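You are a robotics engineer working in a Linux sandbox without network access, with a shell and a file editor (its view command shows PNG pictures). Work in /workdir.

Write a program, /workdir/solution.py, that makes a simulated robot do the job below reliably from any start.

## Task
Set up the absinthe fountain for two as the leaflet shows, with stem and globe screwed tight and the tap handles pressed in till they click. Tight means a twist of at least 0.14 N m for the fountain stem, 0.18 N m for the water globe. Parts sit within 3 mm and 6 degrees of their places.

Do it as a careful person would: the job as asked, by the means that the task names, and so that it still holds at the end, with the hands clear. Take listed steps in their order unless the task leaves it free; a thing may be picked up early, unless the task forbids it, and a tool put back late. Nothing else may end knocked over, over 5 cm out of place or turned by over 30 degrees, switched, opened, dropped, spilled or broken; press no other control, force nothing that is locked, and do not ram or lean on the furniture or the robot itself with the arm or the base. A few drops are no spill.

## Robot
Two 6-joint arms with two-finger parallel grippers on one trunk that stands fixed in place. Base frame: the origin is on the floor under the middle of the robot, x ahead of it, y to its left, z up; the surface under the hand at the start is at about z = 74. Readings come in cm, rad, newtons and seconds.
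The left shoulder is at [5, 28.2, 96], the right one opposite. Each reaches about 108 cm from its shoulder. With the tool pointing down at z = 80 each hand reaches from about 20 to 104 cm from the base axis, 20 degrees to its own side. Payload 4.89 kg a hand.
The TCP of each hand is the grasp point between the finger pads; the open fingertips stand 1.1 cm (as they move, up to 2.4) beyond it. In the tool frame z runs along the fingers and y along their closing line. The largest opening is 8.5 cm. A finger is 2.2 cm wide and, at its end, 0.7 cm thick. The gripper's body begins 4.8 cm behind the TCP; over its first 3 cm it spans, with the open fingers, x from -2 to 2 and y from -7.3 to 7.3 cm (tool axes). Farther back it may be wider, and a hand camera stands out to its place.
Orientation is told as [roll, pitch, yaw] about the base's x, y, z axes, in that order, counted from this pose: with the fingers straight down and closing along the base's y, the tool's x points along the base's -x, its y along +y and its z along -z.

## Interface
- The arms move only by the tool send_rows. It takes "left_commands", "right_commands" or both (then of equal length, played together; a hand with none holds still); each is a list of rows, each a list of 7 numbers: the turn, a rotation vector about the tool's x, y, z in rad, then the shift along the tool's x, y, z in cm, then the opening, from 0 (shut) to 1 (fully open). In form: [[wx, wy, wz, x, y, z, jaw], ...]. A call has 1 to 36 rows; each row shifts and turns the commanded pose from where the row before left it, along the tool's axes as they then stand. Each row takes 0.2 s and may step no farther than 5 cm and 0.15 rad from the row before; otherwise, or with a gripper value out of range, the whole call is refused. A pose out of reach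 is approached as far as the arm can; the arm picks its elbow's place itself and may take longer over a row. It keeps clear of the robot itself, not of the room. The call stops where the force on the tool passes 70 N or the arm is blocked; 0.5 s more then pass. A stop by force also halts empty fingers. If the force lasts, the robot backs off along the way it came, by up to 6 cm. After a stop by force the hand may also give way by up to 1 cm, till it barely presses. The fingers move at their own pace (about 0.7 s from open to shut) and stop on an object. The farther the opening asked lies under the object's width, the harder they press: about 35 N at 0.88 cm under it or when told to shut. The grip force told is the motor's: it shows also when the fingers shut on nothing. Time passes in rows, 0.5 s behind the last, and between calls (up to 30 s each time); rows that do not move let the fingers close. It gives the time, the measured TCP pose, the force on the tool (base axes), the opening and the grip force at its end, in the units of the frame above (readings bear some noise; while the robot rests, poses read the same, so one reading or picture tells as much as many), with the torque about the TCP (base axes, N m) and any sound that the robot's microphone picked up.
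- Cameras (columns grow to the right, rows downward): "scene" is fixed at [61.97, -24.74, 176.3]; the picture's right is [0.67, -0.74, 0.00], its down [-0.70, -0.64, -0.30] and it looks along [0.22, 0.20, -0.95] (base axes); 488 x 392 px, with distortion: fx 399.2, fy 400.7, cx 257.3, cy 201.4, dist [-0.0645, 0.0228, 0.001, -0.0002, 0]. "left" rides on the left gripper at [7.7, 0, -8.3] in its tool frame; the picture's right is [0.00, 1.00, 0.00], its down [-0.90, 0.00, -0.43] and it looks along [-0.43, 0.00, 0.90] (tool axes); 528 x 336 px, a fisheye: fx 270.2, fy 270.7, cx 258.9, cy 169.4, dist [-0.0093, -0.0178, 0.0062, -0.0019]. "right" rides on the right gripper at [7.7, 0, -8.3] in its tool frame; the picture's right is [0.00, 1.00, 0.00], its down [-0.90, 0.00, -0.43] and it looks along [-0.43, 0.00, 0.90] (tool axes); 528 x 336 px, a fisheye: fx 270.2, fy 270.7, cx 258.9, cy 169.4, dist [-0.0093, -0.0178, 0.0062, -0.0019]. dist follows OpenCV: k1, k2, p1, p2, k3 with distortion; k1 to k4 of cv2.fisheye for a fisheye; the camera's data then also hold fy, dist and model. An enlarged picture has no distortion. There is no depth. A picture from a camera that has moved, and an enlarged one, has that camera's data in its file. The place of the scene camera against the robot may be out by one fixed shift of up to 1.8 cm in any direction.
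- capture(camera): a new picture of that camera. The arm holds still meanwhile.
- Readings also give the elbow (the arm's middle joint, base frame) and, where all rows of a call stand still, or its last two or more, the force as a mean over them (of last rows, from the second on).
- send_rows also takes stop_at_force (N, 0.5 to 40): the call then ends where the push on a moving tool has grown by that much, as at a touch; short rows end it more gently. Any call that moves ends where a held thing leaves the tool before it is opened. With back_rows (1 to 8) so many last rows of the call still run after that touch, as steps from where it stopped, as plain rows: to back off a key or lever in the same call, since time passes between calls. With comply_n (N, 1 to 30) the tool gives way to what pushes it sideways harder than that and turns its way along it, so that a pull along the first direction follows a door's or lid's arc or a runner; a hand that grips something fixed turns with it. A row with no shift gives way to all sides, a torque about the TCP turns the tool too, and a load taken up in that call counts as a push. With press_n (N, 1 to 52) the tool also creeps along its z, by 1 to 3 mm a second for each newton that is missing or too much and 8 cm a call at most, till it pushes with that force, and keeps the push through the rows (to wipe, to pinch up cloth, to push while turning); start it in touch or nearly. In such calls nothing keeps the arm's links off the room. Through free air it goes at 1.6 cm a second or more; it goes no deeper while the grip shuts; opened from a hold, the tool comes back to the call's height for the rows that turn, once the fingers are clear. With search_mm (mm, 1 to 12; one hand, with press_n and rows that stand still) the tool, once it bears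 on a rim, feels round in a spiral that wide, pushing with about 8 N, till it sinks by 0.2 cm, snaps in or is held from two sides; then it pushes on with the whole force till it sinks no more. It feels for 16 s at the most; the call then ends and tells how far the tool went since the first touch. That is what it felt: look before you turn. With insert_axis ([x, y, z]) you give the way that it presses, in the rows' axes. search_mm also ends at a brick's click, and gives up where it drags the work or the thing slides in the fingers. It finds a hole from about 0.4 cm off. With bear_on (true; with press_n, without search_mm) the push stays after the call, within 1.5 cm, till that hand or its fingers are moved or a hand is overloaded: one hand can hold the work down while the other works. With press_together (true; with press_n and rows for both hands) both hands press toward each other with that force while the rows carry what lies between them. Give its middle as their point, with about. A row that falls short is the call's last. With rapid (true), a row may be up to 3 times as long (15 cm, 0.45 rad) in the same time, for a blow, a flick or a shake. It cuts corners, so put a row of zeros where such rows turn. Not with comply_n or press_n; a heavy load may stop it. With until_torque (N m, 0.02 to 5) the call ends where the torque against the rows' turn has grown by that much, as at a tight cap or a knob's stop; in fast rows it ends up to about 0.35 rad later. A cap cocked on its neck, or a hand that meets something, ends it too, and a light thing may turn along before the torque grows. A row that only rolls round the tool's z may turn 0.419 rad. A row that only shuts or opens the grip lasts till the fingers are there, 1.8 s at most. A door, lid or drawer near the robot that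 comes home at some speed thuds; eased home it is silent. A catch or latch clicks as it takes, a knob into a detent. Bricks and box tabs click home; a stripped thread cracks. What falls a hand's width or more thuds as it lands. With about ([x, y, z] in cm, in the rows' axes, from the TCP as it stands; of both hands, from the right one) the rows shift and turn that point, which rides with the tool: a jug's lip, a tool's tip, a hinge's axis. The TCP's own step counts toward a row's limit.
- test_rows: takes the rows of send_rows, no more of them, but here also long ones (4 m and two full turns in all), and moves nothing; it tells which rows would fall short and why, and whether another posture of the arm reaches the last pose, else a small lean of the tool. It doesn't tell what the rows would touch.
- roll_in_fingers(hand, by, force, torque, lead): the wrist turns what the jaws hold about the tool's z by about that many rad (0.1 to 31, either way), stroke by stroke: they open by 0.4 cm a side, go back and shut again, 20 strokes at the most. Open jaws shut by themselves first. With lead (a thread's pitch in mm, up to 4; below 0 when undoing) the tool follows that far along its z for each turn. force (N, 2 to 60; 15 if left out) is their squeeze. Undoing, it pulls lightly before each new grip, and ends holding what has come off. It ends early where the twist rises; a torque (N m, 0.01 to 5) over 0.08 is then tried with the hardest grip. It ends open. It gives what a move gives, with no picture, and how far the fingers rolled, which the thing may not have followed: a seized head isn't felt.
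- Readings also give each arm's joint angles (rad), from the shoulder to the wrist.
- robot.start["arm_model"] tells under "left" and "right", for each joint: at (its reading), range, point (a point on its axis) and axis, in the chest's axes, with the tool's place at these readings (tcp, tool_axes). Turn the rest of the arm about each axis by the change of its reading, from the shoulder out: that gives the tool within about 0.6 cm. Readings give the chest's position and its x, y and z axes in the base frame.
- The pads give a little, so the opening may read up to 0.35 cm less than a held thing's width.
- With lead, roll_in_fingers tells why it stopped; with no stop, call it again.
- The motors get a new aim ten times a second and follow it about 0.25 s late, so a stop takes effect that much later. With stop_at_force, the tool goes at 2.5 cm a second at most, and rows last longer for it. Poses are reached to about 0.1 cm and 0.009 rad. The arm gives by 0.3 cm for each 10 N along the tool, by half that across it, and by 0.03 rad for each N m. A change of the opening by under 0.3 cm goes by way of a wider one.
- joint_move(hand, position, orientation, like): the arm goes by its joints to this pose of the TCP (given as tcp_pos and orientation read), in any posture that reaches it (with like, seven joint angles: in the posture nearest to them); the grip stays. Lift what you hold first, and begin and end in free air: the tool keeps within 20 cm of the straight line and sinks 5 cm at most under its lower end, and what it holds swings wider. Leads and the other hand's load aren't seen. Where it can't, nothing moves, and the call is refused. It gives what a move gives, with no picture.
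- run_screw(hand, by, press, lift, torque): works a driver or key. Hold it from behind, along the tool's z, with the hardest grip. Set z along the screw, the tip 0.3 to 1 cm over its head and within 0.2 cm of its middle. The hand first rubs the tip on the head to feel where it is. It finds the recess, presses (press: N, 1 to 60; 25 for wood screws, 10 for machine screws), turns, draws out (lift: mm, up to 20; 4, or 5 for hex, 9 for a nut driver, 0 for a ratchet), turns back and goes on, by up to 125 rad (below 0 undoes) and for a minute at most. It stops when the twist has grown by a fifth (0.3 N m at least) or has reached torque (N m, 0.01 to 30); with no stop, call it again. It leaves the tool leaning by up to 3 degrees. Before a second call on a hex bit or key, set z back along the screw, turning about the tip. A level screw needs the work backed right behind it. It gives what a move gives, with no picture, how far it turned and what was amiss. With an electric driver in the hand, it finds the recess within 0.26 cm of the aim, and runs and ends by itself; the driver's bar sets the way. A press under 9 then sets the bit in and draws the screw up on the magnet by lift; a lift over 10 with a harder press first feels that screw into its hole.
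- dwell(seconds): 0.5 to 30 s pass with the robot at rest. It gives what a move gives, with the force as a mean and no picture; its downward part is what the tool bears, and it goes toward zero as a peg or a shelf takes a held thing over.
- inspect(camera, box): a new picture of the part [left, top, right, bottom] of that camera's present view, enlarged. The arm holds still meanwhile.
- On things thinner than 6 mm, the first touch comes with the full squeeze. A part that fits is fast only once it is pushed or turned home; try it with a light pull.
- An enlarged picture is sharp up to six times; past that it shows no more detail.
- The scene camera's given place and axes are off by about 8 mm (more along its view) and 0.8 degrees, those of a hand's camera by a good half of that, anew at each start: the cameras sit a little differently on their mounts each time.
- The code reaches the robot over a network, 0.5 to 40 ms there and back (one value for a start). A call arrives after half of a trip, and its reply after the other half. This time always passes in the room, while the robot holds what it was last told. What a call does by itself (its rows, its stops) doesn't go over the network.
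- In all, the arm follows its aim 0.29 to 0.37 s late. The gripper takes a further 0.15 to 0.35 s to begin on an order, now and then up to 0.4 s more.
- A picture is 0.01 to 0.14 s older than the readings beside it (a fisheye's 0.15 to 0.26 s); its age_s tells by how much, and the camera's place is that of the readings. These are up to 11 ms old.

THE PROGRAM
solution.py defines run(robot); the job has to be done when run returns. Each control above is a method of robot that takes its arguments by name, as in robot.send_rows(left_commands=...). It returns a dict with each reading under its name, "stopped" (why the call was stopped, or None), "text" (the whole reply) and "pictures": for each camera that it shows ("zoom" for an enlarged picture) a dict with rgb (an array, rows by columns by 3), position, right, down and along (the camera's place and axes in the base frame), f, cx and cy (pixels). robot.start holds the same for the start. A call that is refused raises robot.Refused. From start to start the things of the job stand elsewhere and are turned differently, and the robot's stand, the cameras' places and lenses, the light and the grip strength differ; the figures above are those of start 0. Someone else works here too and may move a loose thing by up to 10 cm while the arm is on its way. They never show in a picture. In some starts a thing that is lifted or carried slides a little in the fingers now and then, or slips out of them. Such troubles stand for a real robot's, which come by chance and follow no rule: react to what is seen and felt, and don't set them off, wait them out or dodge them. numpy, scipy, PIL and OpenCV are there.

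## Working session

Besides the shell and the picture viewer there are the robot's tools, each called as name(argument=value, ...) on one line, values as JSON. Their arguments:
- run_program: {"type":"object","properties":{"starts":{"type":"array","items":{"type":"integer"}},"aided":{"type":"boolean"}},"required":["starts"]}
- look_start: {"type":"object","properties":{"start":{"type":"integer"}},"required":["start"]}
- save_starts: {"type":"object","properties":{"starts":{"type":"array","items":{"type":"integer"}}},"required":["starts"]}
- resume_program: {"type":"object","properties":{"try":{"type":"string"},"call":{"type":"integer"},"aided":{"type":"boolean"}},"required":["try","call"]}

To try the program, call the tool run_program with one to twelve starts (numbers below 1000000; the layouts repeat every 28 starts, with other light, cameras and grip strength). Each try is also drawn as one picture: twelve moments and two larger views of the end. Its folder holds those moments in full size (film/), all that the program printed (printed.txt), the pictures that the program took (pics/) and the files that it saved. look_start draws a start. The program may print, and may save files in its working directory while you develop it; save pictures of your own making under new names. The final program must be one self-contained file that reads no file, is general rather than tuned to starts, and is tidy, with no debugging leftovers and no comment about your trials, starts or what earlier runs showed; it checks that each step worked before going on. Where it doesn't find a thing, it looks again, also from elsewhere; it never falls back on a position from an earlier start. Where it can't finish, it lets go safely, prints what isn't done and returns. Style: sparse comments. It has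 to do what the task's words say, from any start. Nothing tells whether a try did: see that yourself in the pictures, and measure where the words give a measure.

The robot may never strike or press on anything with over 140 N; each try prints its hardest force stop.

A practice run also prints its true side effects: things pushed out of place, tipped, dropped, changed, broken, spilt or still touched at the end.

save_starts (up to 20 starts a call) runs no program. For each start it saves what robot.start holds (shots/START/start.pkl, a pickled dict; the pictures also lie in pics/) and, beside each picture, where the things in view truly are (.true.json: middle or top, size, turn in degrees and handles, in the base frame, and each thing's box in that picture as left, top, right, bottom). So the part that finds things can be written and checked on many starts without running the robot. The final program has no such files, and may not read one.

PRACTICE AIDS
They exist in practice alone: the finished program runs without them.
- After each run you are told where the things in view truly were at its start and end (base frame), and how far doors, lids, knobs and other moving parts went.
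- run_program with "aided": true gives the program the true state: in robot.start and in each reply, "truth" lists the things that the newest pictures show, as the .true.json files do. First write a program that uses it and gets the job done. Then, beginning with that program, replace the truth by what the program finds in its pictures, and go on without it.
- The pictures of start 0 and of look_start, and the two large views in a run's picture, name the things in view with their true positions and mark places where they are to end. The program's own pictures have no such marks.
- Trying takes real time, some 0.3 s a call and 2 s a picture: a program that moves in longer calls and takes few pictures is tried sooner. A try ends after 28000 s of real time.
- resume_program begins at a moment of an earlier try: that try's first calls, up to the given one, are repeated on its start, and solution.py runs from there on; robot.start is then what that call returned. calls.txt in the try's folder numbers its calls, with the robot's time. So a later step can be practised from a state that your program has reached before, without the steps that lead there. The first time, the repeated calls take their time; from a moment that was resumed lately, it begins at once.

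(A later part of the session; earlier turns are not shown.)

```bash
cd /workdir; cat src/a_geom.py src/b_kin.py src/c_cam.py src/d_shapes.py
```

```text
"""Sets up the absinthe fountain for two. Lengths are in cm, poses are 4x4 matrices in the base frame."""
import collections
import contextlib
import copy
import functools
import itertools
import math
import re

import cv2
import numpy as np
from scipy import ndimage, optimize
from scipy.sparse import csgraph
from scipy.spatial import distance
from scipy.spatial.transform import Rotation

HANDS = ("left", "right")
UP = np.array([0.0, 0.0, 1.0])
TOOL_DOWN = np.diag([-1.0, 1.0, -1.0])
rad = math.radians


class Trouble(Exception):
    """A step did not work out."""


class Missing(Trouble):
    """A thing is nowhere to be seen."""


class Lost(Trouble):
    """A thing is not where it was taken to be."""

    def __init__(self, thing, how):
        super().__init__(f"the {thing.kind} {how}")
        self.thing = thing


# ---------------------------------------------------------------- poses

def vec(*a):
    return np.array(a, float)


def norm(v):
    return float(np.linalg.norm(v))


def unit(v):
    return np.asarray(v, float) / np.linalg.norm(v, axis=-1, keepdims=True)


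def wrap(a, period=2 * math.pi):
    return (a + period / 2) % period - period / 2


def rot(w):
    return cv2.Rodrigues(np.asarray(w, float))[0]


def rot_z(a):
    c, s = math.cos(a), math.sin(a)
    return np.array([[c, -s, 0], [s, c, 0], [0, 0, 1.0]])


def rotvec(R):
    return Rotation.from_matrix(R).as_rotvec()


def pose(p=(0, 0, 0), R=None):
    T = np.eye(4)
    T[:3, 3] = p
    if R is not None:
        T[:3, :3] = R
    return T


def inv(T):
    return pose(-T[:3, :3].T @ T[:3, 3], T[:3, :3].T)


def apply(T, P):
    return np.asarray(P, float) @ T[:3, :3].T + T[:3, 3]


def shifted(T, d):
    return pose(T[:3, 3] + d, T[:3, :3])


def turned(T, w, centre):
    """T turned by the rotation vector w about a point."""
    R = rot(w)
    return pose(centre + R @ (T[:3, 3] - centre), R @ T[:3, :3])


def yaw_of(T):
    return math.atan2(T[1, 0], T[0, 0])


def angle_between(A, B):
    return norm(rotvec(A[:3, :3].T @ B[:3, :3]))


def tilt_of(T):
    return math.acos(np.clip(T[2, 2], -1, 1))


def heading(a):
    return vec(math.cos(a), math.sin(a), 0)


def tool_axes(azimuth, pitch, roll=0.0):
    """Fingers lean from straight down toward the azimuth by pitch; at roll 0 the camera trails below."""
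    return rot_z(azimuth) @ rot([0, -pitch, 0]) @ TOOL_DOWN @ rot_z(roll)


def between(A, B, step, turn):
    """Poses on the straight way from A (left out) to B."""
    d = B[:3, 3] - A[:3, 3]
    w = rotvec(A[:3, :3].T @ B[:3, :3])
    n = max(1, math.ceil(norm(d) / step), math.ceil(norm(w) / turn))
    return [pose(A[:3, 3] + d * k / n, A[:3, :3] @ rot(w * k / n)) for k in range(1, n + 1)]


def tool_pose(reply, hand):
    R = Rotation.from_euler("xyz", reply[hand + "_orientation"]).as_matrix()
    return pose(reply[hand + "_tcp_pos"], R @ TOOL_DOWN)


# ---------------------------------------------------------------- the arm's kinematics and bulk

UPPER_ARM, FOREARM, WRIST, TOOL = 42.5, 39.22, 10.0, 24.21
SHOULDER_SIDE, WRIST_SIDE = 13.8, 13.4
JOINT_RANGE = np.array([[-2.9, 2.9], [-1.6, 1.9], [0.14, 2.8], [-1.1, 4.7], [0.3, 2.85], [-3.02, 3.02]])
FULL_OPENING = 8.5


def side_of(hand):
    return 1 if hand == "left" else -1


def other(hand):
    return "right" if hand == "left" else "left"


def arm_foot(hand):
    return vec(6, 42 * side_of(hand), 96)


def arm_plane(bearing):
    u = np.stack([np.cos(bearing), np.sin(bearing), 0 * bearing], 1)
    return u, np.cross(UP, u)


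def joints_for(hand, T):
    """Joint angles (n, 6) for tool poses, in the posture the robot starts in; nan where out of reach."""
    T = np.asarray(T).reshape(-1, 4, 4)
    s = side_of(hand)
    x, z = T[:, :3, 0], T[:, :3, 2]
    d = T[:, :3, 3] - TOOL * z - arm_foot(hand)
    with np.errstate(invalid="ignore", divide="ignore"):
        bearing = np.arctan2(d[:, 1], d[:, 0]) + s * np.arcsin(WRIST_SIDE / np.hypot(d[:, 0], d[:, 1]))
        u, n = arm_plane(bearing)
        a5 = unit(np.cross(z, n))
        r, h = ((d - WRIST * a5) * u).sum(1), d[:, 2] - WRIST * a5[:, 2]
        q3 = np.arccos((r * r + h * h - UPPER_ARM ** 2 - FOREARM ** 2) / (2 * UPPER_ARM * FOREARM))
        q2 = np.arctan2(r, h) - np.arctan2(FOREARM * np.sin(q3), UPPER_ARM + FOREARM * np.cos(q3))
        q4 = wrap(q2 + q3 - np.arctan2(-a5[:, 2], (a5 * u).sum(1)) - 1.8) + 1.8
        q5 = math.pi / 2 + s * np.arcsin(np.clip((z * n).sum(1), -1, 1))
        q6 = s * np.arctan2((np.cross(a5, x) * z).sum(1), -(a5 * x).sum(1))
    return np.stack([-s * bearing, q2, q3, q4, q5, q6], 1)


def joint_room(q):
    """How far joint angles are from their nearest limit; negative if out of range."""
    return np.nan_to_num(np.minimum(q - JOINT_RANGE[:, 0], JOINT_RANGE[:, 1] - q), nan=-1).min(-1)


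def arm_at(hand, q):
    """Tool poses (n, 4, 4) and the centres of the balls that fill the arm (n, m, 3)."""
    s, foot = side_of(hand), arm_foot(hand)
    u, n = arm_plane(-s * q[:, 0])
    sin, cos = (lambda a: np.sin(a)[:, None]), (lambda a: np.cos(a)[:, None])
    elbow = foot + UPPER_ARM * (sin(q[:, 1]) * u + cos(q[:, 1]) * UP)
    w1 = elbow + FOREARM * (sin(q[:, 1] + q[:, 2]) * u + cos(q[:, 1] + q[:, 2]) * UP)
    t = q[:, 1] + q[:, 2] - q[:, 3]
    a5 = cos(t) * u - sin(t) * UP
    z = sin(q[:, 4]) * np.cross(n, a5) - s * cos(q[:, 4]) * n
    x = -cos(q[:, 5]) * a5 + s * sin(q[:, 5]) * np.cross(z, a5)
    w2 = w1 - s * WRIST_SIDE * n
    w3 = w2 + WRIST * a5
    T = np.tile(np.eye(4), (len(q), 1, 1))
    T[:, :3] = np.stack([x, np.cross(z, x), z, w3 + TOOL * z], 2)
    inward = -s * n
    balls = [w1 + (elbow - w1) * k / 8 for k in range(8)]
    balls += [w1 - 2 * inward, w1 + 6.5 * inward, w2, w2 - 2.5 * a5, w2 + 5 * a5, w3, w3 - 2.5 * z, w3 + 4.5 * z]
    balls += [elbow + k * inward for k in (0, 7, 14.5)]
    balls += [elbow + (foot - elbow) * k / 7 + SHOULDER_SIDE * inward for k in range(1, 6)]
    return T, np.stack(balls, 1)


ARM_RADII = np.array([4.5] * 6 + [5, 5.8] + [4.6] * 8 + [6.4] * 3 + [5.8] * 5)


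def fingertip(opening):
    """How far the fingertips stand beyond the TCP."""
    return 2.43 - 5.715 + math.sqrt(5.715 ** 2 - (opening / 2 - 0.55) ** 2)


@functools.cache
def gripper_balls(opening):
    """Rows of x, y, z, radius in the tool frame; the first PAD_BALLS are the pads and their backs."""
    a, tip = opening / 2, fingertip(opening)
    pad = [(x, a + 0.33, tip - 0.33 - z, 0.33) for x in (-0.77, 0, 0.77) for z in (0, 1, 2, 3.1)]
    pad += [(x, a + 0.75, tip - z, 0.65) for x in (-0.3, 0.3) for z in (1.25, 2.4, 3.5)]
    inner, outer = vec(a + 0.7, tip - 4.5), vec(a + 2.6, tip - 5.1)
    knuckle = vec(5.8 + 0.2 * a, -6.5 - 0.45 * a)
    links = [inner, (inner + outer) / 2, outer, (outer + knuckle) / 2, knuckle, 0.6 * inner + 0.4 * vec(1.3, -8)]
    links = [(x, y, z, 0.85) for y, z in links for x in (-1, 1)] + [(0, 1.8, -7.6, 2), (0, 3.6, -9, 2)]
    body = [(0, 0, -6.7, 1.85), (2.7, 0, -10.7, 1.2), (7.9, 0, -10.2, 2), (5.2, 0, -11.5, 1.1), (0, 0, -12.3, 3.9),
            (0, 0, -16, 4), (-4.7, 0, -9.6, 2), (-4.7, 0, -11.3, 2)]
    mirror = [1, -1, 1, 1]
    return np.vstack([pad, np.multiply(pad, mirror), links, np.multiply(links, mirror), body])


PAD_BALLS = 36


def gripper_parts(T, opening):
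    """The gripper's balls at a tool pose, in groups whose hulls cover it."""
    balls = gripper_balls(opening)
    balls = np.c_[apply(T, balls[:, :3]), balls[:, 3] + np.where(np.arange(len(balls)) < PAD_BALLS, 0.12, 0.35)]
    return [*np.split(balls[:PAD_BALLS], 2), *balls[PAD_BALLS:, None]]


# ---------------------------------------------------------------- cameras

MOUNT = pose((7.7, 0, -8.35), rot([-0.3487, -0.3492, 1.5424]))
LEVELS = 10000
FLOORS = ("base", "board")


class View:
    """A picture with its lens and the camera's pose (x right, y down, z along)."""

    def __init__(self, picture, camera, tool=None):
        self.rgb = np.ascontiguousarray(picture["rgb"])
        self.camera, self.tool, self.opening = camera, tool, FULL_OPENING
        self.f = vec(picture["f"], picture.get("fy") or picture["f"])
        self.c = vec(picture["cx"], picture["cy"]) - 0.5
        self.model = picture.get("model")
        self.dist = picture.get("dist")
        axes = np.column_stack([picture["right"], picture["down"], picture["along"]])
        self.told = pose(picture["position"], Rotation.from_matrix(axes).as_matrix())
        self.T = self.told
        self.size = vec(self.rgb.shape[1], self.rgb.shape[0])
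        self.others, self.layers, self.hidden = [], {}, None

    def lens(self, Q):
        if self.model == "fisheye":
            r = np.maximum(np.hypot(Q[..., 0], Q[..., 1]), 1e-9)
            t = np.arctan2(r, Q[..., 2])
            t2 = np.minimum(t * t, 1.7)
            k = self.dist
            xy = Q[..., :2] * (t * (1 + t2 * (k[0] + t2 * (k[1] + t2 * (k[2] + t2 * k[3])))) / r)[..., None]
        else:
            xy = Q[..., :2] / np.maximum(Q[..., 2:], 1e-3)
            if self.model == "radial":
                k1, k2, p1, p2, k3 = self.dist
                x, y = xy[..., 0], xy[..., 1]
                r2 = np.minimum(x * x + y * y, 1.0)
                g = 1 + r2 * (k1 + r2 * (k2 + r2 * k3))
                xy = np.stack([x * g + 2 * p1 * x * y + p2 * (r2 + 2 * x * x),
                               y * g + 2 * p2 * x * y + p1 * (r2 + 2 * y * y)], -1)
        return xy * self.f + self.c

    def project(self, P, T=None):
        T = self.T if T is None else T
        return self.lens((np.asarray(P, float) - T[:3, 3]) @ T[:3, :3])

    def rays(self, uv):
        uv = np.asarray(uv, float)
        guess = (uv - self.c) / self.f
        for _ in range(8):
            if self.model == "fisheye":
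                t = np.maximum(np.linalg.norm(guess, axis=-1, keepdims=True), 1e-9)
                Q = np.concatenate([guess / t * np.sin(t), np.cos(t)], -1)
            else:
                Q = np.concatenate([guess, np.ones_like(guess[..., :1])], -1)
            guess = guess + (uv - self.lens(Q)) / self.f
        return unit(Q) @ self.T[:3, :3].T

    def on_plane(self, uv, z):
        d = self.rays(uv)
        return self.T[:3, 3] + d * ((z - self.T[2, 3]) / np.minimum(d[..., 2:], -1e-6))

    def inside(self, uv, margin=0):
        return ((uv >= margin) & (uv <= self.size - 1 - margin)).all(-1)

    def scale(self, P):
        """Pixels to the cm at a point."""
        return self.f[0] / norm(P - self.T[:3, 3])

    def layer(self, make, *args):
        if (make, args) not in self.layers:
            self.layers[make, args] = make(self, *args)
        return self.layers[make, args]

    def pixels(self, uv, depth=250):
        """Flat pixel numbers, and whether the room shows there up to that depth."""
        u, v = (np.clip(uv[..., k] + 0.5, 0, self.size[k] - 1).astype(np.int32) for k in (0, 1))
        at = v * self.rgb.shape[1] + u
        return at, self.sight().ravel()[at] >= np.minimum(depth, 250)

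    def sight(self):
        return self.layer(open_sight) if self.hidden is None else self.hidden

    def without(self, things):
        """The same picture, in which nothing is looked for where these things show, but on the faces of floors."""
        mask, eye = np.zeros(self.rgb.shape[:2], np.uint8), self.T[:3, 3]
        for thing in things:
            skins = thing.shape.skins
            if thing.kind in FLOORS:
                P, D = thing.shape.edges(apply(inv(thing.T), eye), 1.0)
                skins = [skin for skin in skins[1:] if np.ptp(skin[:, 2]) > 0.3] + [*np.stack([P - D / 2, P + D / 2], 1)]
            for P in (apply(thing.T, skin) for skin in skins):
                P = P[unit(P - eye) @ self.T[:3, 2] > 0.3]
                if len(P):
                    cv2.fillConvexPoly(mask, cv2.convexHull(self.project(P).round().astype(np.int32)), 1)
        view = copy.copy(self)
        view.hidden = np.minimum(self.layer(open_sight), 255 - 50 * cv2.dilate(mask, np.ones((3, 3), np.uint8)))
        view.layers = {key: layer for key, layer in self.layers.items() if key[0] is not edge_maps}
        return view


def open_sight(view):
    """For each pixel: how far the sight goes before it meets the robot itself."""
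    free = np.full(view.rgb.shape[:2], 255, np.uint8)
    eye, around = view.T[:3, 3], ring(1, 0, 0.4)[0] @ view.T[:3, :3].T
    parts = [(norm(balls[:, :3].mean(0) - eye) - 0.5, balls) for balls in view.others]
    if view.tool is not None:
        parts += [(0, balls) for balls in gripper_parts(view.tool, view.opening)[:-7]]
    for depth, balls in sorted(parts, key=lambda part: -part[0]):
        if (unit(balls[:, :3] - eye) @ view.T[:3, 2]).min() > 0.3:
            rim = view.project((balls[:, None, :3] + balls[:, 3, None, None] * around).reshape(-1, 3))
            cv2.fillConvexPoly(free, cv2.convexHull(rim.round().astype(np.int32)), int(depth))
    if view.model == "fisheye":
        y, x = np.indices(free.shape)
        free[np.hypot(x - view.c[0], y - view.c[1]) > view.f[0]] = 0
    free[:2] = free[-2:] = free[:, :2] = free[:, -2:] = 0
    return free


def smooth(view, blur):
    """The logarithm of the colours, in steps of 1 / LEVELS."""
    return (LEVELS * cv2.GaussianBlur(np.log(view.rgb.astype(np.float32) + 25), (0, 0), blur)).astype(np.uint16)


def table_blue(view):
    L = smooth(view, 1.0) / LEVELS
    blue = L[..., 2] - L[..., 0]
    return (blue > 0.14) & (L[..., 1] - L[..., 0] < 0.62 * blue)


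def slopes(view):
    """Strength and direction of the edges."""
    L = smooth(view, 1.0).astype(np.float32) / LEVELS
    gx, gy = cv2.Sobel(L, -1, 1, 0) / 8, cv2.Sobel(L, -1, 0, 1) / 8
    c, s = (gx * gx - gy * gy).mean(2), 2 * (gx * gy).mean(2)
    return np.array([np.hypot(c, s) ** 0.5, np.arctan2(s, c) / 2], np.float16)


def edge_maps(view, slop):
    """For eight directions: how clearly such an edge passes within slop pixels, less the clutter there."""
    strength, angle = view.layer(slopes).astype(np.float32)
    y, x = np.indices(strength.shape, np.float32)
    dx, dy = np.cos(angle), np.sin(angle)
    beside = np.maximum(*(cv2.remap(strength, x + k * dx, y + k * dy, cv2.INTER_LINEAR) for k in (-1, 1)))
    crest = np.clip((strength - 0.008) / 0.04, 0, 1) * (strength >= 0.97 * beside) * (view.sight() > 250)
    disc = cv2.getStructuringElement(cv2.MORPH_ELLIPSE, (2 * slop + 1,) * 2)
    maps = np.stack([cv2.GaussianBlur(cv2.dilate(crest * np.maximum(np.cos(2 * angle - k * math.pi / 4), 0) ** 2, disc),
                                      (0, 0), 0.5 + 0.3 * slop) for k in range(8)], -1)
    return (100 * (maps - 0.6 * maps.mean(-1, keepdims=True))).astype(np.int8).reshape(-1, 8)


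def bare_table(view, slop):
    """Pixels that plainly show the table, and nothing else within slop pixels."""
    bare = view.layer(table_blue) & (view.layer(slopes)[0] < 0.035)
    return cv2.erode(bare.astype(np.uint8), np.ones((2 * slop + 1,) * 2, np.uint8)).astype(bool).ravel()


# ---------------------------------------------------------------- shapes

def polygon_distance(P, corners):
    ex, ey = (np.vstack([corners[1:], corners[:1]]) - corners).T[..., None].astype(np.float32)
    dx, dy = (P[:, k].astype(np.float32) - corners[:, k, None].astype(np.float32) for k in (0, 1))
    t = ((dx * ex + dy * ey) / (ex * ex + ey * ey)).clip(0, 1)
    d = np.sqrt(((dx - t * ex) ** 2 + (dy - t * ey) ** 2).min(0))
    crossed = ((dy < 0) != (dy < ey)) & ((dx * ey < dy * ex) == (ey > 0))
    return np.where(np.logical_xor.reduce(crossed), -d, d)


def along(path, step):
    """Evenly spread points on a polyline, with its directions there."""
    path = np.asarray(path, float)
    e = np.diff(path, axis=0)
    s = np.r_[0, np.cumsum(np.linalg.norm(e, axis=1))]
    n = max(1, round(s[-1] / step))
    at = (np.arange(n) + 0.5) * s[-1] / n
    k = np.searchsorted(s, at) - 1
    return path[k] + unit(e[k]) * (at - s[k])[:, None], unit(e[k])


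def ring(r, z, step, x=0.0):
    a = np.linspace(0, 2 * math.pi, max(8, round(2 * math.pi * r / step)), endpoint=False)
    return np.c_[x + r * np.cos(a), r * np.sin(a), z + 0 * a], np.c_[-np.sin(a), np.cos(a), 0 * a]


def loop(corners, z):
    return [(x, y, z) for x, y in [*corners, corners[0]]]


def rectangle(x0, x1, y0, y1):
    return [(x0, y0), (x1, y0), (x1, y1), (x0, y1)]


def mirrored(half):
    return [(x, -y) for x, y in half] + half[::-1]


class Lathe:
    """A profile of (radius, height) turned about z. rings: its sharp edges and markings."""

    def __init__(self, profile, rings=(), at=None):
        self.profile, self.rings = np.array(profile, float), rings
        self.at = np.eye(4) if at is None else at
        self.section = np.vstack([self.profile, self.profile[::-1] * [-1, 1]])
        r, (z0, z1) = self.profile[:, 0].max(), self.profile[[0, -1], 1]
        self.box = vec((-r, -r, z0), (r, r, z1))

    def distance(self, P):
        return polygon_distance(np.c_[np.hypot(P[:, 0], P[:, 1]), P[:, 2]], self.section)

    def skin(self, step):
        rz = np.vstack([along(self.profile, step)[0], self.profile[[0, self.profile[:, 0].argmax(), -1]]])
        return np.vstack([ring(r, z, step)[0] for r, z in rz])

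    def edges(self, eye, step):
        out = [ring(r, z, step) for r, z in self.rings]
        rz, d = along(self.profile, step)
        with np.errstate(divide="ignore", invalid="ignore"):
            c = (d[:, 1] * rz[:, 0] - d[:, 0] * (rz[:, 1] - eye[2])) / (d[:, 1] * math.hypot(eye[0], eye[1]))
        keep = np.abs(c) < 0.97
        for sign in (1, -1):
            a = math.atan2(eye[1], eye[0]) + sign * np.arccos(c[keep])
            out.append(tuple(np.c_[v[keep, 0] * np.cos(a), v[keep, 0] * np.sin(a), v[keep, 1]] for v in (rz, d)))
        return out


class Prism:
    """An outline drawn up along z."""

    def __init__(self, corners, z0, z1, at=None, edged=True):
        self.corners, self.z0, self.z1, self.edged = np.array(corners, float), z0, z1, edged
        self.at = np.eye(4) if at is None else at
        self.box = vec((*self.corners.min(0), z0), (*self.corners.max(0), z1))

    def distance(self, P):
        flat, high = polygon_distance(P, self.corners), np.maximum(self.z0 - P[:, 2], P[:, 2] - self.z1)
        return np.hypot(np.maximum(flat, 0), np.maximum(high, 0)) + np.minimum(np.maximum(flat, high), 0)

    def skin(self, step):
        levels = (self.z0, self.z1) if self.z1 - self.z0 > 0.3 else (self.z0,)
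        return np.vstack([part for z in levels for part in (along(loop(self.corners, z), step)[0],
                                                           loop(self.corners, z))])

    def edges(self, eye, step):
        if not self.edged:
            return []
        if self.z1 - self.z0 < 0.3:
            return [along(loop(self.corners, (self.z0 + self.z1) / 2), step)]
        out = [along(loop(self.corners, z), step) for z in (self.z0, self.z1)]
        if len(self.corners) == 4:
            out += [along([(x, y, self.z0), (x, y, self.z1)], step) for x, y in self.corners]
        return out


class Shape:
    """Solids and drawn lines. turns: how many turns about z look alike (0: all); core: where it plainly shows."""

    def __init__(self, solids, lines=(), turns=1, step=0.5, core=None):
        self.solids, self.lines, self.turns, self.step, self.core = solids, lines, turns, step, core
        self.skins = [apply(s.at, s.skin(2.5 * step)) for s in solids]
        self.skin = np.vstack(self.skins)
        self.box = vec(self.skin.min(0), self.skin.max(0))
        self.middle = self.box.mean(0)
        self.radius = np.linalg.norm(self.skin - self.middle, axis=1).max()
        self.sketches = {}

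    def distance(self, P, limit):
        """Signed distance from the surface; beyond limit only a lower bound."""
        best = np.full(len(P), np.inf)
        for s in self.solids:
            Q = s.at[:3, :3].T @ P.T - s.at[:3, :3].T @ s.at[:3, 3:]
            d = np.maximum(s.box[0, :, None] - Q, Q - s.box[1, :, None]).max(0)
            near = d < limit
            if near.any():
                d[near] = s.distance(Q[:, near].T)
            best = np.minimum(best, d)
        return best

    def edges(self, eye, step=None):
        """Points and directions of the edges and outlines that show from eye, in the shape's frame."""
        step = step or self.step
        parts = [along(line, step) for line in self.lines]
        for s in self.solids:
            parts += [(apply(s.at, p), d @ s.at[:3, :3].T) for p, d in s.edges(apply(inv(s.at), eye), step)]
        P, D = np.vstack([p for p, _ in parts]), np.vstack([d for _, d in parts])
        ways = np.geomspace(0.12, min(2 * self.radius, 16), 14)
        probes = P[:, None] + unit(eye - P)[:, None] * ways[:, None]
        seen = (self.distance(probes.reshape(-1, 3), 0.01).reshape(len(P), -1) > -0.025).all(1)
        return P[seen], D[seen]


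def rod(r, x0, x1, z):
    return Lathe([(r, x0), (r, x1)], at=pose((0, 0, z), rot([0, math.pi / 2, 0])))


def block(length, width, height, **more):
    return Shape([Prism(rectangle(-length / 2, length / 2, -width / 2, width / 2), 0, height)], **more)


def quarter(x, y, r, start):
    return [(x + r * math.cos(a), y + r * math.sin(a)) for a in np.linspace(start, start - math.pi / 2, 5)]


TABLE_Z = 74.0
COASTER_X, COASTER_Z, HUB_Z, HUB_STUD = 9.7, 1.82, 4.0, 1.2
STEM_Z, STEM_STUD = 15.1, 3.2
BAR_Z, SOCKET_X, PIN = 2.2, 6.4, 1.6
GLOBE_Z, BASKET_DEPTH, BASKET_Z, LID_PLUG = 13.5, 3.05, 3.9, 0.6
GLASS_Z, SPOON_Z, SPOON_OFFSET, SUGAR = 10.6, 0.2, 2.65, 1.6

SHAPES = {
    "table": Shape([
        Prism([(35, -53), (35, 53), (-35, 53), *quarter(-24, -42, 11, -math.pi / 2)[::-1]], -0.1, 0.1),
    ], step=3),
    "base": Shape([
        Prism(mirrored(quarter(-11.8, 2.8, 2.7, math.pi) + quarter(9.5, 0.5, 5, math.pi / 2)), 0, 1.8),
        Lathe([(3.4, 1.8), (3.4, 2.18), (1.58, 3), (1.2, HUB_Z)], [(3.4, 2.18), (1.58, 3), (1.2, HUB_Z)]),
        Lathe([(0.37, HUB_Z), (0.37, HUB_Z + HUB_STUD)]),
        *[Lathe([(2.9, 1.8), (2.9, COASTER_Z)], [(2.9, COASTER_Z)], pose((x, 0, 0))) for x in (-COASTER_X, COASTER_X)],
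    ], step=0.7),
    "stem": Shape([
        Lathe([(1.2, 0), (1.2, 1.4), (0.8, 2.2), (1.28, 5.1), (0.8, 9.3), (0.8, 10.2), (1.17, 10.8), (1.17, STEM_Z)],
              [(1.2, 0), (1.17, STEM_Z)]),
        Lathe([(0.37, STEM_Z), (0.37, STEM_Z + STEM_STUD)], [(0.3, STEM_Z + STEM_STUD)]),
    ], turns=0, step=0.4),
    "bar": Shape([
        Lathe([(1.8, 0), (1.8, BAR_Z)], [(1.8, 0), (1.8, BAR_Z), (0.46, BAR_Z)]),
        *[Lathe([(1, 0), (1, BAR_Z)], [(1, 0), (1, BAR_Z), (0.66, BAR_Z)], pose((x, 0, 0)))
          for x in (-SOCKET_X, SOCKET_X)],
        rod(0.49, -5.6, 5.6, 1.32), rod(0.36, 7.4, 9.5, 1.33), rod(0.36, -9.5, -7.4, 1.33),
        *[Lathe([(0.36, 0), (0.36, 1.2)], at=pose((x, 0, 0))) for x in (-COASTER_X, COASTER_X)],
    ], turns=2, step=0.4),
    "handle": Shape([
        Lathe([(0.46, 0), (0.55, 0.15), (0.55, PIN)], [(0.46, 0)]),
        Lathe([(0.85, PIN), (0.85, 1.9), (0.4, 2.1)], [(0.85, PIN), (0.85, 1.9)]),
        Prism(rectangle(-1.27, 1.27, -0.3, 0.3), 2.1, 3.77),
    ], turns=2, step=0.22),
    "globe": Shape([
        Lathe([(1.7, 0), (1.7, 1.75)], [(1.7, 0)]),
        Lathe([(1.7, 1.8), (3.57, 2.68), (4.1, 3.25), (4.65, 4.2), (5.07, 5.6), (5.1, 6.8), (4.85, 8.8), (4.1, 10),
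               (2.8, 11.3), (2.8, 11.7)], [(5.08, 5.62), (5.12, 6.18)]),
        Lathe([(2.93, 11.7), (2.93, 13.42), (2.8, GLOBE_Z)], [(2.93, 11.7), (2.93, 13.42), (2.6, GLOBE_Z)]),
    ], turns=0, step=0.6, core=[(0, 0, 0.7), (2.8, 0, 12.5), (-2.8, 0, 12.5), (0, 2.8, 12.5), (0, -2.8, 12.5)]),
    "basket": Shape([
        Lathe([(2.45, 0), (2.45, BASKET_DEPTH)], [(2.45, 0)]),
        Lathe([(2.9, BASKET_DEPTH), (2.9, BASKET_Z)], [(2.9, BASKET_DEPTH), (2.9, BASKET_Z), (2.15, BASKET_Z)]),
    ], turns=0),
    "lid": Shape([
        Lathe([(2.1, 0), (2.1, LID_PLUG)]),
        Lathe([(2.9, LID_PLUG), (2.9, 0.9), (1, 1.9), (0.5, 2), (0.5, 2.4), (0.9, 2.7), (0.9, 3.6), (0.5, 4)],
              [(2.9, LID_PLUG), (2.9, 0.9), (0.9, 2.7), (0.9, 3.6), (0.5, 4)]),
    ], turns=0, step=0.4),
    "glass": Shape([
        Lathe([(2.55, 0), (2.55, 0.3), (0.76, 0.95), (0.69, 1.85), (0.9, 2.5), (1.75, 3.55), (1.88, 4), (2.25, 7.2),
               (2.9, GLASS_Z)], [(2.55, 0), (2.9, GLASS_Z - 0.05)]),
    ], turns=0, core=[(0, 0, 2.5), (0, 0, 4), (2.4, 0, 9), (-2.4, 0, 9), (0, 2.4, 9), (0, -2.4, 9)]),
    "spoon": Shape([
        Prism(mirrored([(-6.95, 1), (-6.75, 1.45), (-6.25, 1.7), (-0.5, 1.7), (1, 0.58), (1.01, 0.39), (6.6, 0.63),
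                        (6.96, 0.3)]), 0, SPOON_Z),
    ], [loop(rectangle(x, x + 1.2, y - 0.15, y + 0.15), SPOON_Z)
        for x, ys in ((-4.62, (-0.8, 0, 0.8)), (-2.82, (-0.8, 0, 0.8)), (-1.12, (-0.4, 0.4))) for y in ys], step=0.45),
    "sugar": block(SUGAR, SUGAR, SUGAR, turns=4, step=0.25),
    "board": Shape([Prism(rectangle(-10.5, 10.5, -5, 5), 0, 1.2)]
                   + [Lathe([(0.33, 1.2), (0.33, 2.2)], at=pose((x, 0, 0))) for x in (-6.5, 5)], step=1),
    "drying block": block(10.4, 4.8, 2, turns=2, step=0.7),
    "spoon rest": Shape([Prism(rectangle(x - 0.5, x + 0.5, -5.5, 5.5), 0, 1.2) for x in (-3.75, 3.75)]
                        + [Prism(rectangle(-3.25, 3.25, -1.3, 1.3), 0, 0.5)], turns=2, step=0.7),
    "leaflet": Shape([
        Prism([(0, 0), (19.3, 0), (16, 26.5), (15.3, 26.5)], -21.4, 21.4, pose(R=vec((0, 0, 1), (1, 0, 0), (0, 1, 0))),
              edged=False),
    ], [[(-21, 0, 0), (21, 0, 0), (21, 15.3, 26.5), (-21, 15.3, 26.5), (-21, 0, 0)]], step=1.5,
        core=[(x, 0.577 * z, z) for z in (1, 9) for x in (-20, 20, 0, -10, 10)]),
}
```

```bash
cd /workdir; cat src/e_world.py src/f_robot.py
```

```text
# ---------------------------------------------------------------- the room, and ways through it

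TABLE_SIZE = vec(70, 106)
ROOMY = 2.5
# The room that a grip needs, and the least that will do where no grip has that.
MARGINS = (0.4, 0.05)


class Thing:
    def __init__(self, kind, T):
        self.kind, self.shape, self.T = kind, SHAPES[kind], T
        self.placed = False

    def middle(self):
        return apply(self.T, self.shape.middle)

    def lies(self):
        return tilt_of(self.T) > 0.3

    def skin(self):
        return apply(self.T, self.shape.skin)

    def distance(self, P, limit):
        return self.shape.distance((P - self.T[:3, 3]) @ self.T[:3, :3], limit)


class Arm:
    """aim: the commanded pose; load: the held thing; grip: its pose in the tool frame; plan: how it was taken;
    swing: how far it may have pivoted between the pads."""

    def __init__(self, hand):
        self.hand, self.mount = hand, MOUNT
        self.T = self.aim = self.force = self.torque = self.load = self.grip = self.plan = None
        self.opening = self.width = FULL_OPENING
        self.swing, self.filled = 0.0, (None, None, None)

    def gape(self):
        return self.opening if self.load is None else self.width

    def carried(self):
        """Points on the load, in the tool frame."""
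        if self.load is None:
            return None
        grips = [turned(self.grip, (0, a, 0), self.pinch()) for a in {-self.swing, 0, self.swing}]
        return np.vstack([apply(grip, self.load.shape.skin) for grip in grips])

    def pinch(self):
        return apply(self.grip, self.plan.hold.point)

    def joints(self):
        return joints_for(self.hand, self.T)[0]

    def bulk(self):
        """Centres and radii of balls round the whole arm."""
        if self.filled[0] is not self.T:
            balls = vec((0, 0, -12, 7), (6, 0, -10, 4), (0, 4, -5, 4), (0, -4, -5, 4), (0, 3, 0, 3), (0, -3, 0, 3))
            arm = arm_at(self.hand, self.joints()[None])[1][0]
            self.filled = self.T, np.vstack([arm, apply(self.T, balls[:, :3])]), np.r_[ARM_RADII, balls[:, 3]]
        return self.filled[1:]

    def parts(self):
        return [*np.column_stack(self.bulk())[:len(ARM_RADII), None], *gripper_parts(self.T, self.width)]


class World:
    """The table's frame has x toward its back wall and y toward its side wall."""

    def __init__(self):
        self.things, self.missing, self.table = [], [], None
        self.floor, self.arms_apart, self.margin, self.seed = TABLE_Z, 1.5, MARGINS[0], 0
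        self.arms = {hand: Arm(hand) for hand in HANDS}

    def all(self, kind):
        return [t for t in self.things if t.kind == kind]

    def one(self, kind):
        return next(iter(self.all(kind)), None)

    def copy(self):
        world = copy.copy(self)
        world.things = [copy.copy(thing) for thing in self.things]
        return world

    def but(self, **changes):
        """The same things and arms, with other margins."""
        world = copy.copy(self)
        vars(world).update(changes)
        return world

    def standing(self):
        return [t for t in self.things if all(t is not arm.load for arm in self.arms.values())]

    def from_rim(self, P):
        """How far points lie inside the table's edge."""
        Q = apply(inv(self.table), P)[..., :2]
        return np.minimum((TABLE_SIZE / 2 - np.abs(Q)).min(-1), (Q.sum(-1) + TABLE_SIZE.sum() / 2 - 7) / 1.41)

    def distance(self, P, limit, things=None, floor=True):
        """How far points are from the things and the table; exact only within each point's limit."""
        d = P[:, 2] - self.floor if floor else np.full(len(P), np.inf)
        low, high = P.T.copy() - limit, P.T.copy() + limit
        for thing in self.standing() if things is None else things:
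            middle, half = thing.middle(), np.abs(thing.T[:3, :3]) @ (thing.shape.box[1] - thing.shape.middle) + 0.2
            near = np.flatnonzero(((low < (middle + half)[:, None]) & (high > (middle - half)[:, None])).all(0))
            if len(near):
                d[near] = np.minimum(d[near], thing.distance(P[near], limit[near]))
        return d

    def touching(self, thing):
        """The thing and those it stands on or against."""
        skin = thing.skin()
        return [thing] + [t for t in self.standing() if t is not thing and t.distance(skin, 0.4).min() < 0.4]

    def slack(self, hand, q, opening, skip=(), load=None, near=None):
        """Room left round arm, gripper and load (points in the tool frame), up to ROOMY, for each posture.
        The pads need no room to speak of from the table and the near things."""
        T, arm = arm_at(hand, q)
        balls = gripper_balls(opening)
        grip = balls[:, :3] @ T[:, :3, :3].transpose(0, 2, 1) + T[:, None, :3, 3]
        P = np.concatenate([grip, arm], 1)
        radii = np.r_[balls[:, 3] + np.where(np.arange(len(balls)) < PAD_BALLS, 0.05, 0.2), ARM_RADII + 1]
        limit = np.tile(radii + ROOMY, len(q))
        far = [t for t in self.standing() if t not in skip and t not in (near or ())]
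        room = (self.distance(P.reshape(-1, 3), limit, far, near is None).reshape(len(q), -1) - radii).min(1)
        if near is not None:
            d = self.distance(P.reshape(-1, 3), limit, [t for t in near if t not in skip]).reshape(len(q), -1) - radii
            room = np.minimum(room, np.minimum(20 * d[:, :PAD_BALLS].min(1), 2 * d[:, PAD_BALLS:].min(1)))
        own = np.linalg.norm(arm[:, :7, None] - grip[:, None, -8:], axis=-1) - balls[-8:, 3]
        room = np.minimum(room, own.min((1, 2)) - 4)
        if load is not None:
            Q = load @ T[:, :3, :3].transpose(0, 2, 1) + T[:, None, :3, 3]
            d = self.distance(Q.reshape(-1, 3), np.full(Q.size // 3, ROOMY), far)
            room = np.minimum(room, d.reshape(len(q), -1).min(1) - 0.1)
            P, radii = np.concatenate([P, Q[:, ::8]], 1), np.r_[radii, np.ones(Q[:, ::8].shape[1])]
        P, radii = P[:, PAD_BALLS - 1:], radii[PAD_BALLS - 1:]
        for normal, wall in zip(self.table[:3, :2].T, TABLE_SIZE / 2 + [1.5, 0]):
            room = np.minimum(room, 2.5 * (wall + normal @ self.table[:3, 3] - P @ normal - radii).min(1))
        centres, sizes = self.arms[other(hand)].bulk()
        apart = (distance.cdist(centres, P.reshape(-1, 3)) - sizes[:, None]).min(0).reshape(len(q), -1) - radii
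        return np.minimum(np.minimum(room, apart.min(1) - self.arms_apart), ROOMY)

    def in_sight(self, hand, eyes, target, skip):
        """Whether no thing, nor the other arm, stands between the eyes and a point."""
        P = (target + (eyes - target)[:, None] * np.linspace(0.08, 0.9, 24)[:, None]).reshape(-1, 3)
        d = self.distance(P, np.ones(len(P)), [t for t in self.standing() if t not in skip], floor=False)
        balls = np.vstack(self.arms[other(hand)].parts()[:len(ARM_RADII)] + self.arms[other(hand)].parts()[-8:])
        d = np.minimum(d, (distance.cdist(P, balls[:, :3]) - balls[:, 3]).min(1))
        return d.reshape(len(eyes), -1).min(1) > 0.5

    def viewpoints(self, hand, target, ranges, skip=(), pitches=range(-20, 65, 12), rolls=(0,)):
        """Free tool poses from which the hand's camera sees a point clear of the fingers."""
        arm = self.arms[hand]
        sight = rot([0, -0.52, 0]) @ UP
        poses = np.array([pose(target - R @ (MOUNT[:3, 3] + far * sight), R) for far in ranges for pitch in pitches
                          for azimuth in range(-180, 180, 15) for roll in rolls
                          for R in [tool_axes(rad(azimuth), rad(pitch), rad(roll))]])
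        q = joints_for(hand, poses)
        keep = joint_room(q) > 0.15
        if keep.any():
            keep[keep] = self.slack(hand, q[keep], arm.gape(), load=arm.carried()) > ROOMY - 0.5
        if keep.any():
            keep[keep] = self.in_sight(hand, (poses[keep] @ MOUNT)[:, :3, 3], target, skip)
        return poses[keep], q[keep]

    def route(self, hand, start, goal, opening, load=None, skip=()):
        """Postures from one tool pose to another, joined by free straight moves of the joints."""
        ends = [start, goal]
        poses = list(ends)
        for T in ends:
            back = -unit(T[:3, 2] * [1, 1, 0] + [1e-3, 0, 0])
            poses += [shifted(T, up * UP + out * back) for up, out in
                      ((4, 0), (9, 0), (16, 0), (28, 0), (0, 6), (0, 13), (4, 7), (10, 12), (20, 14), (32, 20), (4, 24))]
            poses += [shifted(T, 5 * UP + 9 * side * np.cross(back, UP)) for side in (1, -1)]
        rng = np.random.default_rng(self.seed)
        for _ in range(70):
            bearing = rng.uniform(-1.1, 0.3) * side_of(hand)
            p = arm_foot(hand) + rng.uniform(45, 90) * heading(bearing) + rng.uniform(2, 34) * UP
            poses.append(pose(p, tool_axes(bearing + rng.normal(0, 0.7), rng.uniform(0, 1.1), rng.normal(0, 0.7))))
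        q = joints_for(hand, np.array(poses))
        if np.isnan(q[:2]).any():
            return None
        q = q[np.r_[True, True, joint_room(q[2:]) > 0.05]]
        room = self.slack(hand, q, opening, skip, load)
        T = arm_at(hand, q)[0]

        def wanted(T):
            ramps = [room[k] + 0.25 * np.linalg.norm(T[:, :3, 3] - ends[k][:3, 3], axis=1) - 0.25 for k in (0, 1)]
            return np.minimum(np.minimum(*ramps), ROOMY - 0.5)

        keep = room >= wanted(T)
        q, T = q[keep], T[keep]
        cost = distance.cdist(T[:, :3, 3], T[:, :3, 3]) + 22 * distance.cdist(q, q) + 12
        free = set()
        for _ in range(250):
            before = csgraph.dijkstra(cost, indices=0, return_predecessors=True)[1]
            if before[1] < 0:
                return None
            path = [1]
            while path[0]:
                path.insert(0, before[path[0]])
            for a, b in zip(path, path[1:]):
                if (a, b) not in free:
                    way = np.linspace(q[a], q[b], max(4, int(cost[a, b] / 2.2)))
                    if (self.slack(hand, way, opening, skip, load) < wanted(arm_at(hand, way)[0])).any():
                        cost[a, b] = cost[b, a] = 0
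                        break
                    free.add((a, b))
            else:
                return q[path]
        return None


# ---------------------------------------------------------------- moving and looking

def eased(length, top, gain):
    """Fractions of a way, with steps that grow and shrink by gain and stay under top."""
    n = 1
    while True:
        steps = np.minimum(np.minimum(np.arange(1, n + 1), np.arange(n, 0, -1)) * gain, top)
        if steps.sum() >= length:
            return np.cumsum(steps) / steps.sum()
        n += 1


class Rig:
    """latched: whether the last sound of a catch was that of taking, not of coming loose."""

    def __init__(self, robot, world):
        self.robot, self.world, self.arms, self.latched = robot, world, world.arms, False
        self.read(robot.start)

    def listen(self, reply):
        for sound in re.findall(r"\b(snap|click|pop)", " ".join(re.findall("heard.*", reply.get("text") or ""))):
            self.latched = sound != "pop"
        return reply

    def read(self, reply):
        self.listen(reply)
        for hand, arm in self.arms.items():
            arm.T, arm.width = tool_pose(reply, hand), reply[hand + "_gripper_width"]
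            arm.force = vec(*reply.get(hand + "_mean force", reply[hand + "_ft_force"]))
            arm.torque = vec(*reply[hand + "_ft_torque"])
            if arm.load is not None:
                arm.load.T = arm.T @ arm.grip
            if arm.aim is None or norm((arm.aim - arm.T)[:3, 3]) > 1.5 or angle_between(arm.aim, arm.T) > 0.08:
                arm.aim = arm.T

    def check_loads(self):
        for arm in self.arms.values():
            if arm.load is not None and arm.width < arm.opening + 0.13:
                thing, arm.load = arm.load, None
                raise Lost(thing, "slipped out of the fingers")

    def follow(self, ways, still=2, **options):
        """Sends the hands through their lists of poses; returns why it stopped early, if it did."""
        rows, count = {}, max(map(len, ways.values())) + still
        for hand, poses in ways.items():
            arm = self.arms[hand]
            steps = [inv(a) @ b for a, b in zip([arm.aim, *poses], poses)]
            steps += [np.eye(4)] * (count - len(steps))
            jaw = min(1.0, arm.opening / FULL_OPENING)
            rows[hand] = [[*rotvec(D[:3, :3]).tolist(), *D[:3, 3].tolist(), jaw] for D in steps]
        for first in range(0, count, 36):
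            reply = self.robot.send_rows(**{h + "_commands": r[first:first + 36] for h, r in rows.items()}, **options)
            for hand, poses in ways.items():
                if reply["stopped"]:
                    self.arms[hand].aim = None
                elif poses:
                    self.arms[hand].aim = poses[min(first + 35, len(poses) - 1)]
            self.read(reply)
            self.check_loads()
            if reply["stopped"]:
                break
        return reply["stopped"]

    def line(self, hand, goal, speed=2.0, still=2, **options):
        A = self.arms[hand].aim
        d, w = goal[:3, 3] - A[:3, 3], rotvec(A[:3, :3].T @ goal[:3, :3])
        poses = [pose(A[:3, 3] + s * d, A[:3, :3] @ rot(s * w)) for s in eased(max(norm(d), 32 * norm(w)), speed, 0.7)]
        return self.follow({hand: poses}, still, **options)

    def shift(self, hand, d, speed=2.0, **options):
        return self.line(hand, shifted(self.arms[hand].aim, d), speed, **options)

    def travel(self, hand, goal):
        if not any(self.reach(hand, goal, self.world.but(seed=seed)) for seed in range(4)):
            raise Trouble(f"there is no free way for the {hand} arm")

    def reach(self, hand, goal, world):
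        """Takes the hand to a pose, if there is a free way in that world."""
        arm = self.arms[hand]
        path = world.route(hand, arm.T, goal, arm.gape(), arm.carried())
        if path is None:
            return False
        path[0] = joints_for(hand, arm.aim)[0]
        poses = []
        for a, b in zip(path, path[1:]):
            T = arm_at(hand, np.linspace(a, b, 17))[0]
            turn = Rotation.from_matrix(T[1:, :3, :3] @ T[:-1, :3, :3].transpose(0, 2, 1)).magnitude()
            length = 16 * max(np.linalg.norm(np.diff(T[:, :3, 3], axis=0), axis=1).max(), 32 * turn.max())
            poses += list(arm_at(hand, a + np.outer(eased(length, 4.4, 1.5 if arm.load is None else 1.0), b - a))[0])
        stopped = self.follow({hand: poses}, still=3)
        if stopped:
            raise Trouble(f"the {hand} arm was stopped on its way: {stopped}")
        arm.aim = pose(arm.T[:3, 3], arm.aim[:3, :3])
        return True

    def settle(self, hand, point, goal, within=0.06, tries=4):
        """Shifts the hand till a point of the tool frame is at the goal, sideways."""
        arm = self.arms[hand]
        for _ in range(tries):
            miss = goal - apply(arm.T, point)
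            if norm(miss[:2]) < within and abs(miss[2]) < 2.5 * within:
                break
            self.follow({hand: [shifted(arm.aim, 0.85 * miss)]})

    def jaws(self, hand, opening):
        self.arms[hand].opening = opening
        self.follow({hand: []}, still=1)

    def view(self, camera, picture):
        view = View(picture, camera)
        if camera != "scene":
            arm = self.arms[camera]
            view.tool, view.T, view.opening = arm.T, arm.T @ arm.mount, arm.width
        view.others = [part for arm in self.arms.values() if arm.hand != camera for part in arm.parts()]
        return view

    def capture(self, camera):
        return self.view(camera, self.listen(self.robot.capture(camera=camera))["pictures"][camera])

    def zoom(self, hand, points):
        """A picture of the points from where the hand is, enlarged as far as they allow."""
        lens = self.view(hand, self.robot.start["pictures"][hand])
        uv = np.clip(lens.project(points), 0, lens.size)
        half = max(0.56 * np.ptp(uv, axis=0).max() + 8, 37)
        if half > 150:
            return self.capture(hand)
        centre = np.clip((uv.min(0) + uv.max(0)) / 2, half, lens.size - half)
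        box = np.r_[centre - half, centre + half].round().astype(int).tolist()
        return self.view(hand, self.listen(self.robot.inspect(camera=hand, box=box))["pictures"]["zoom"])
```

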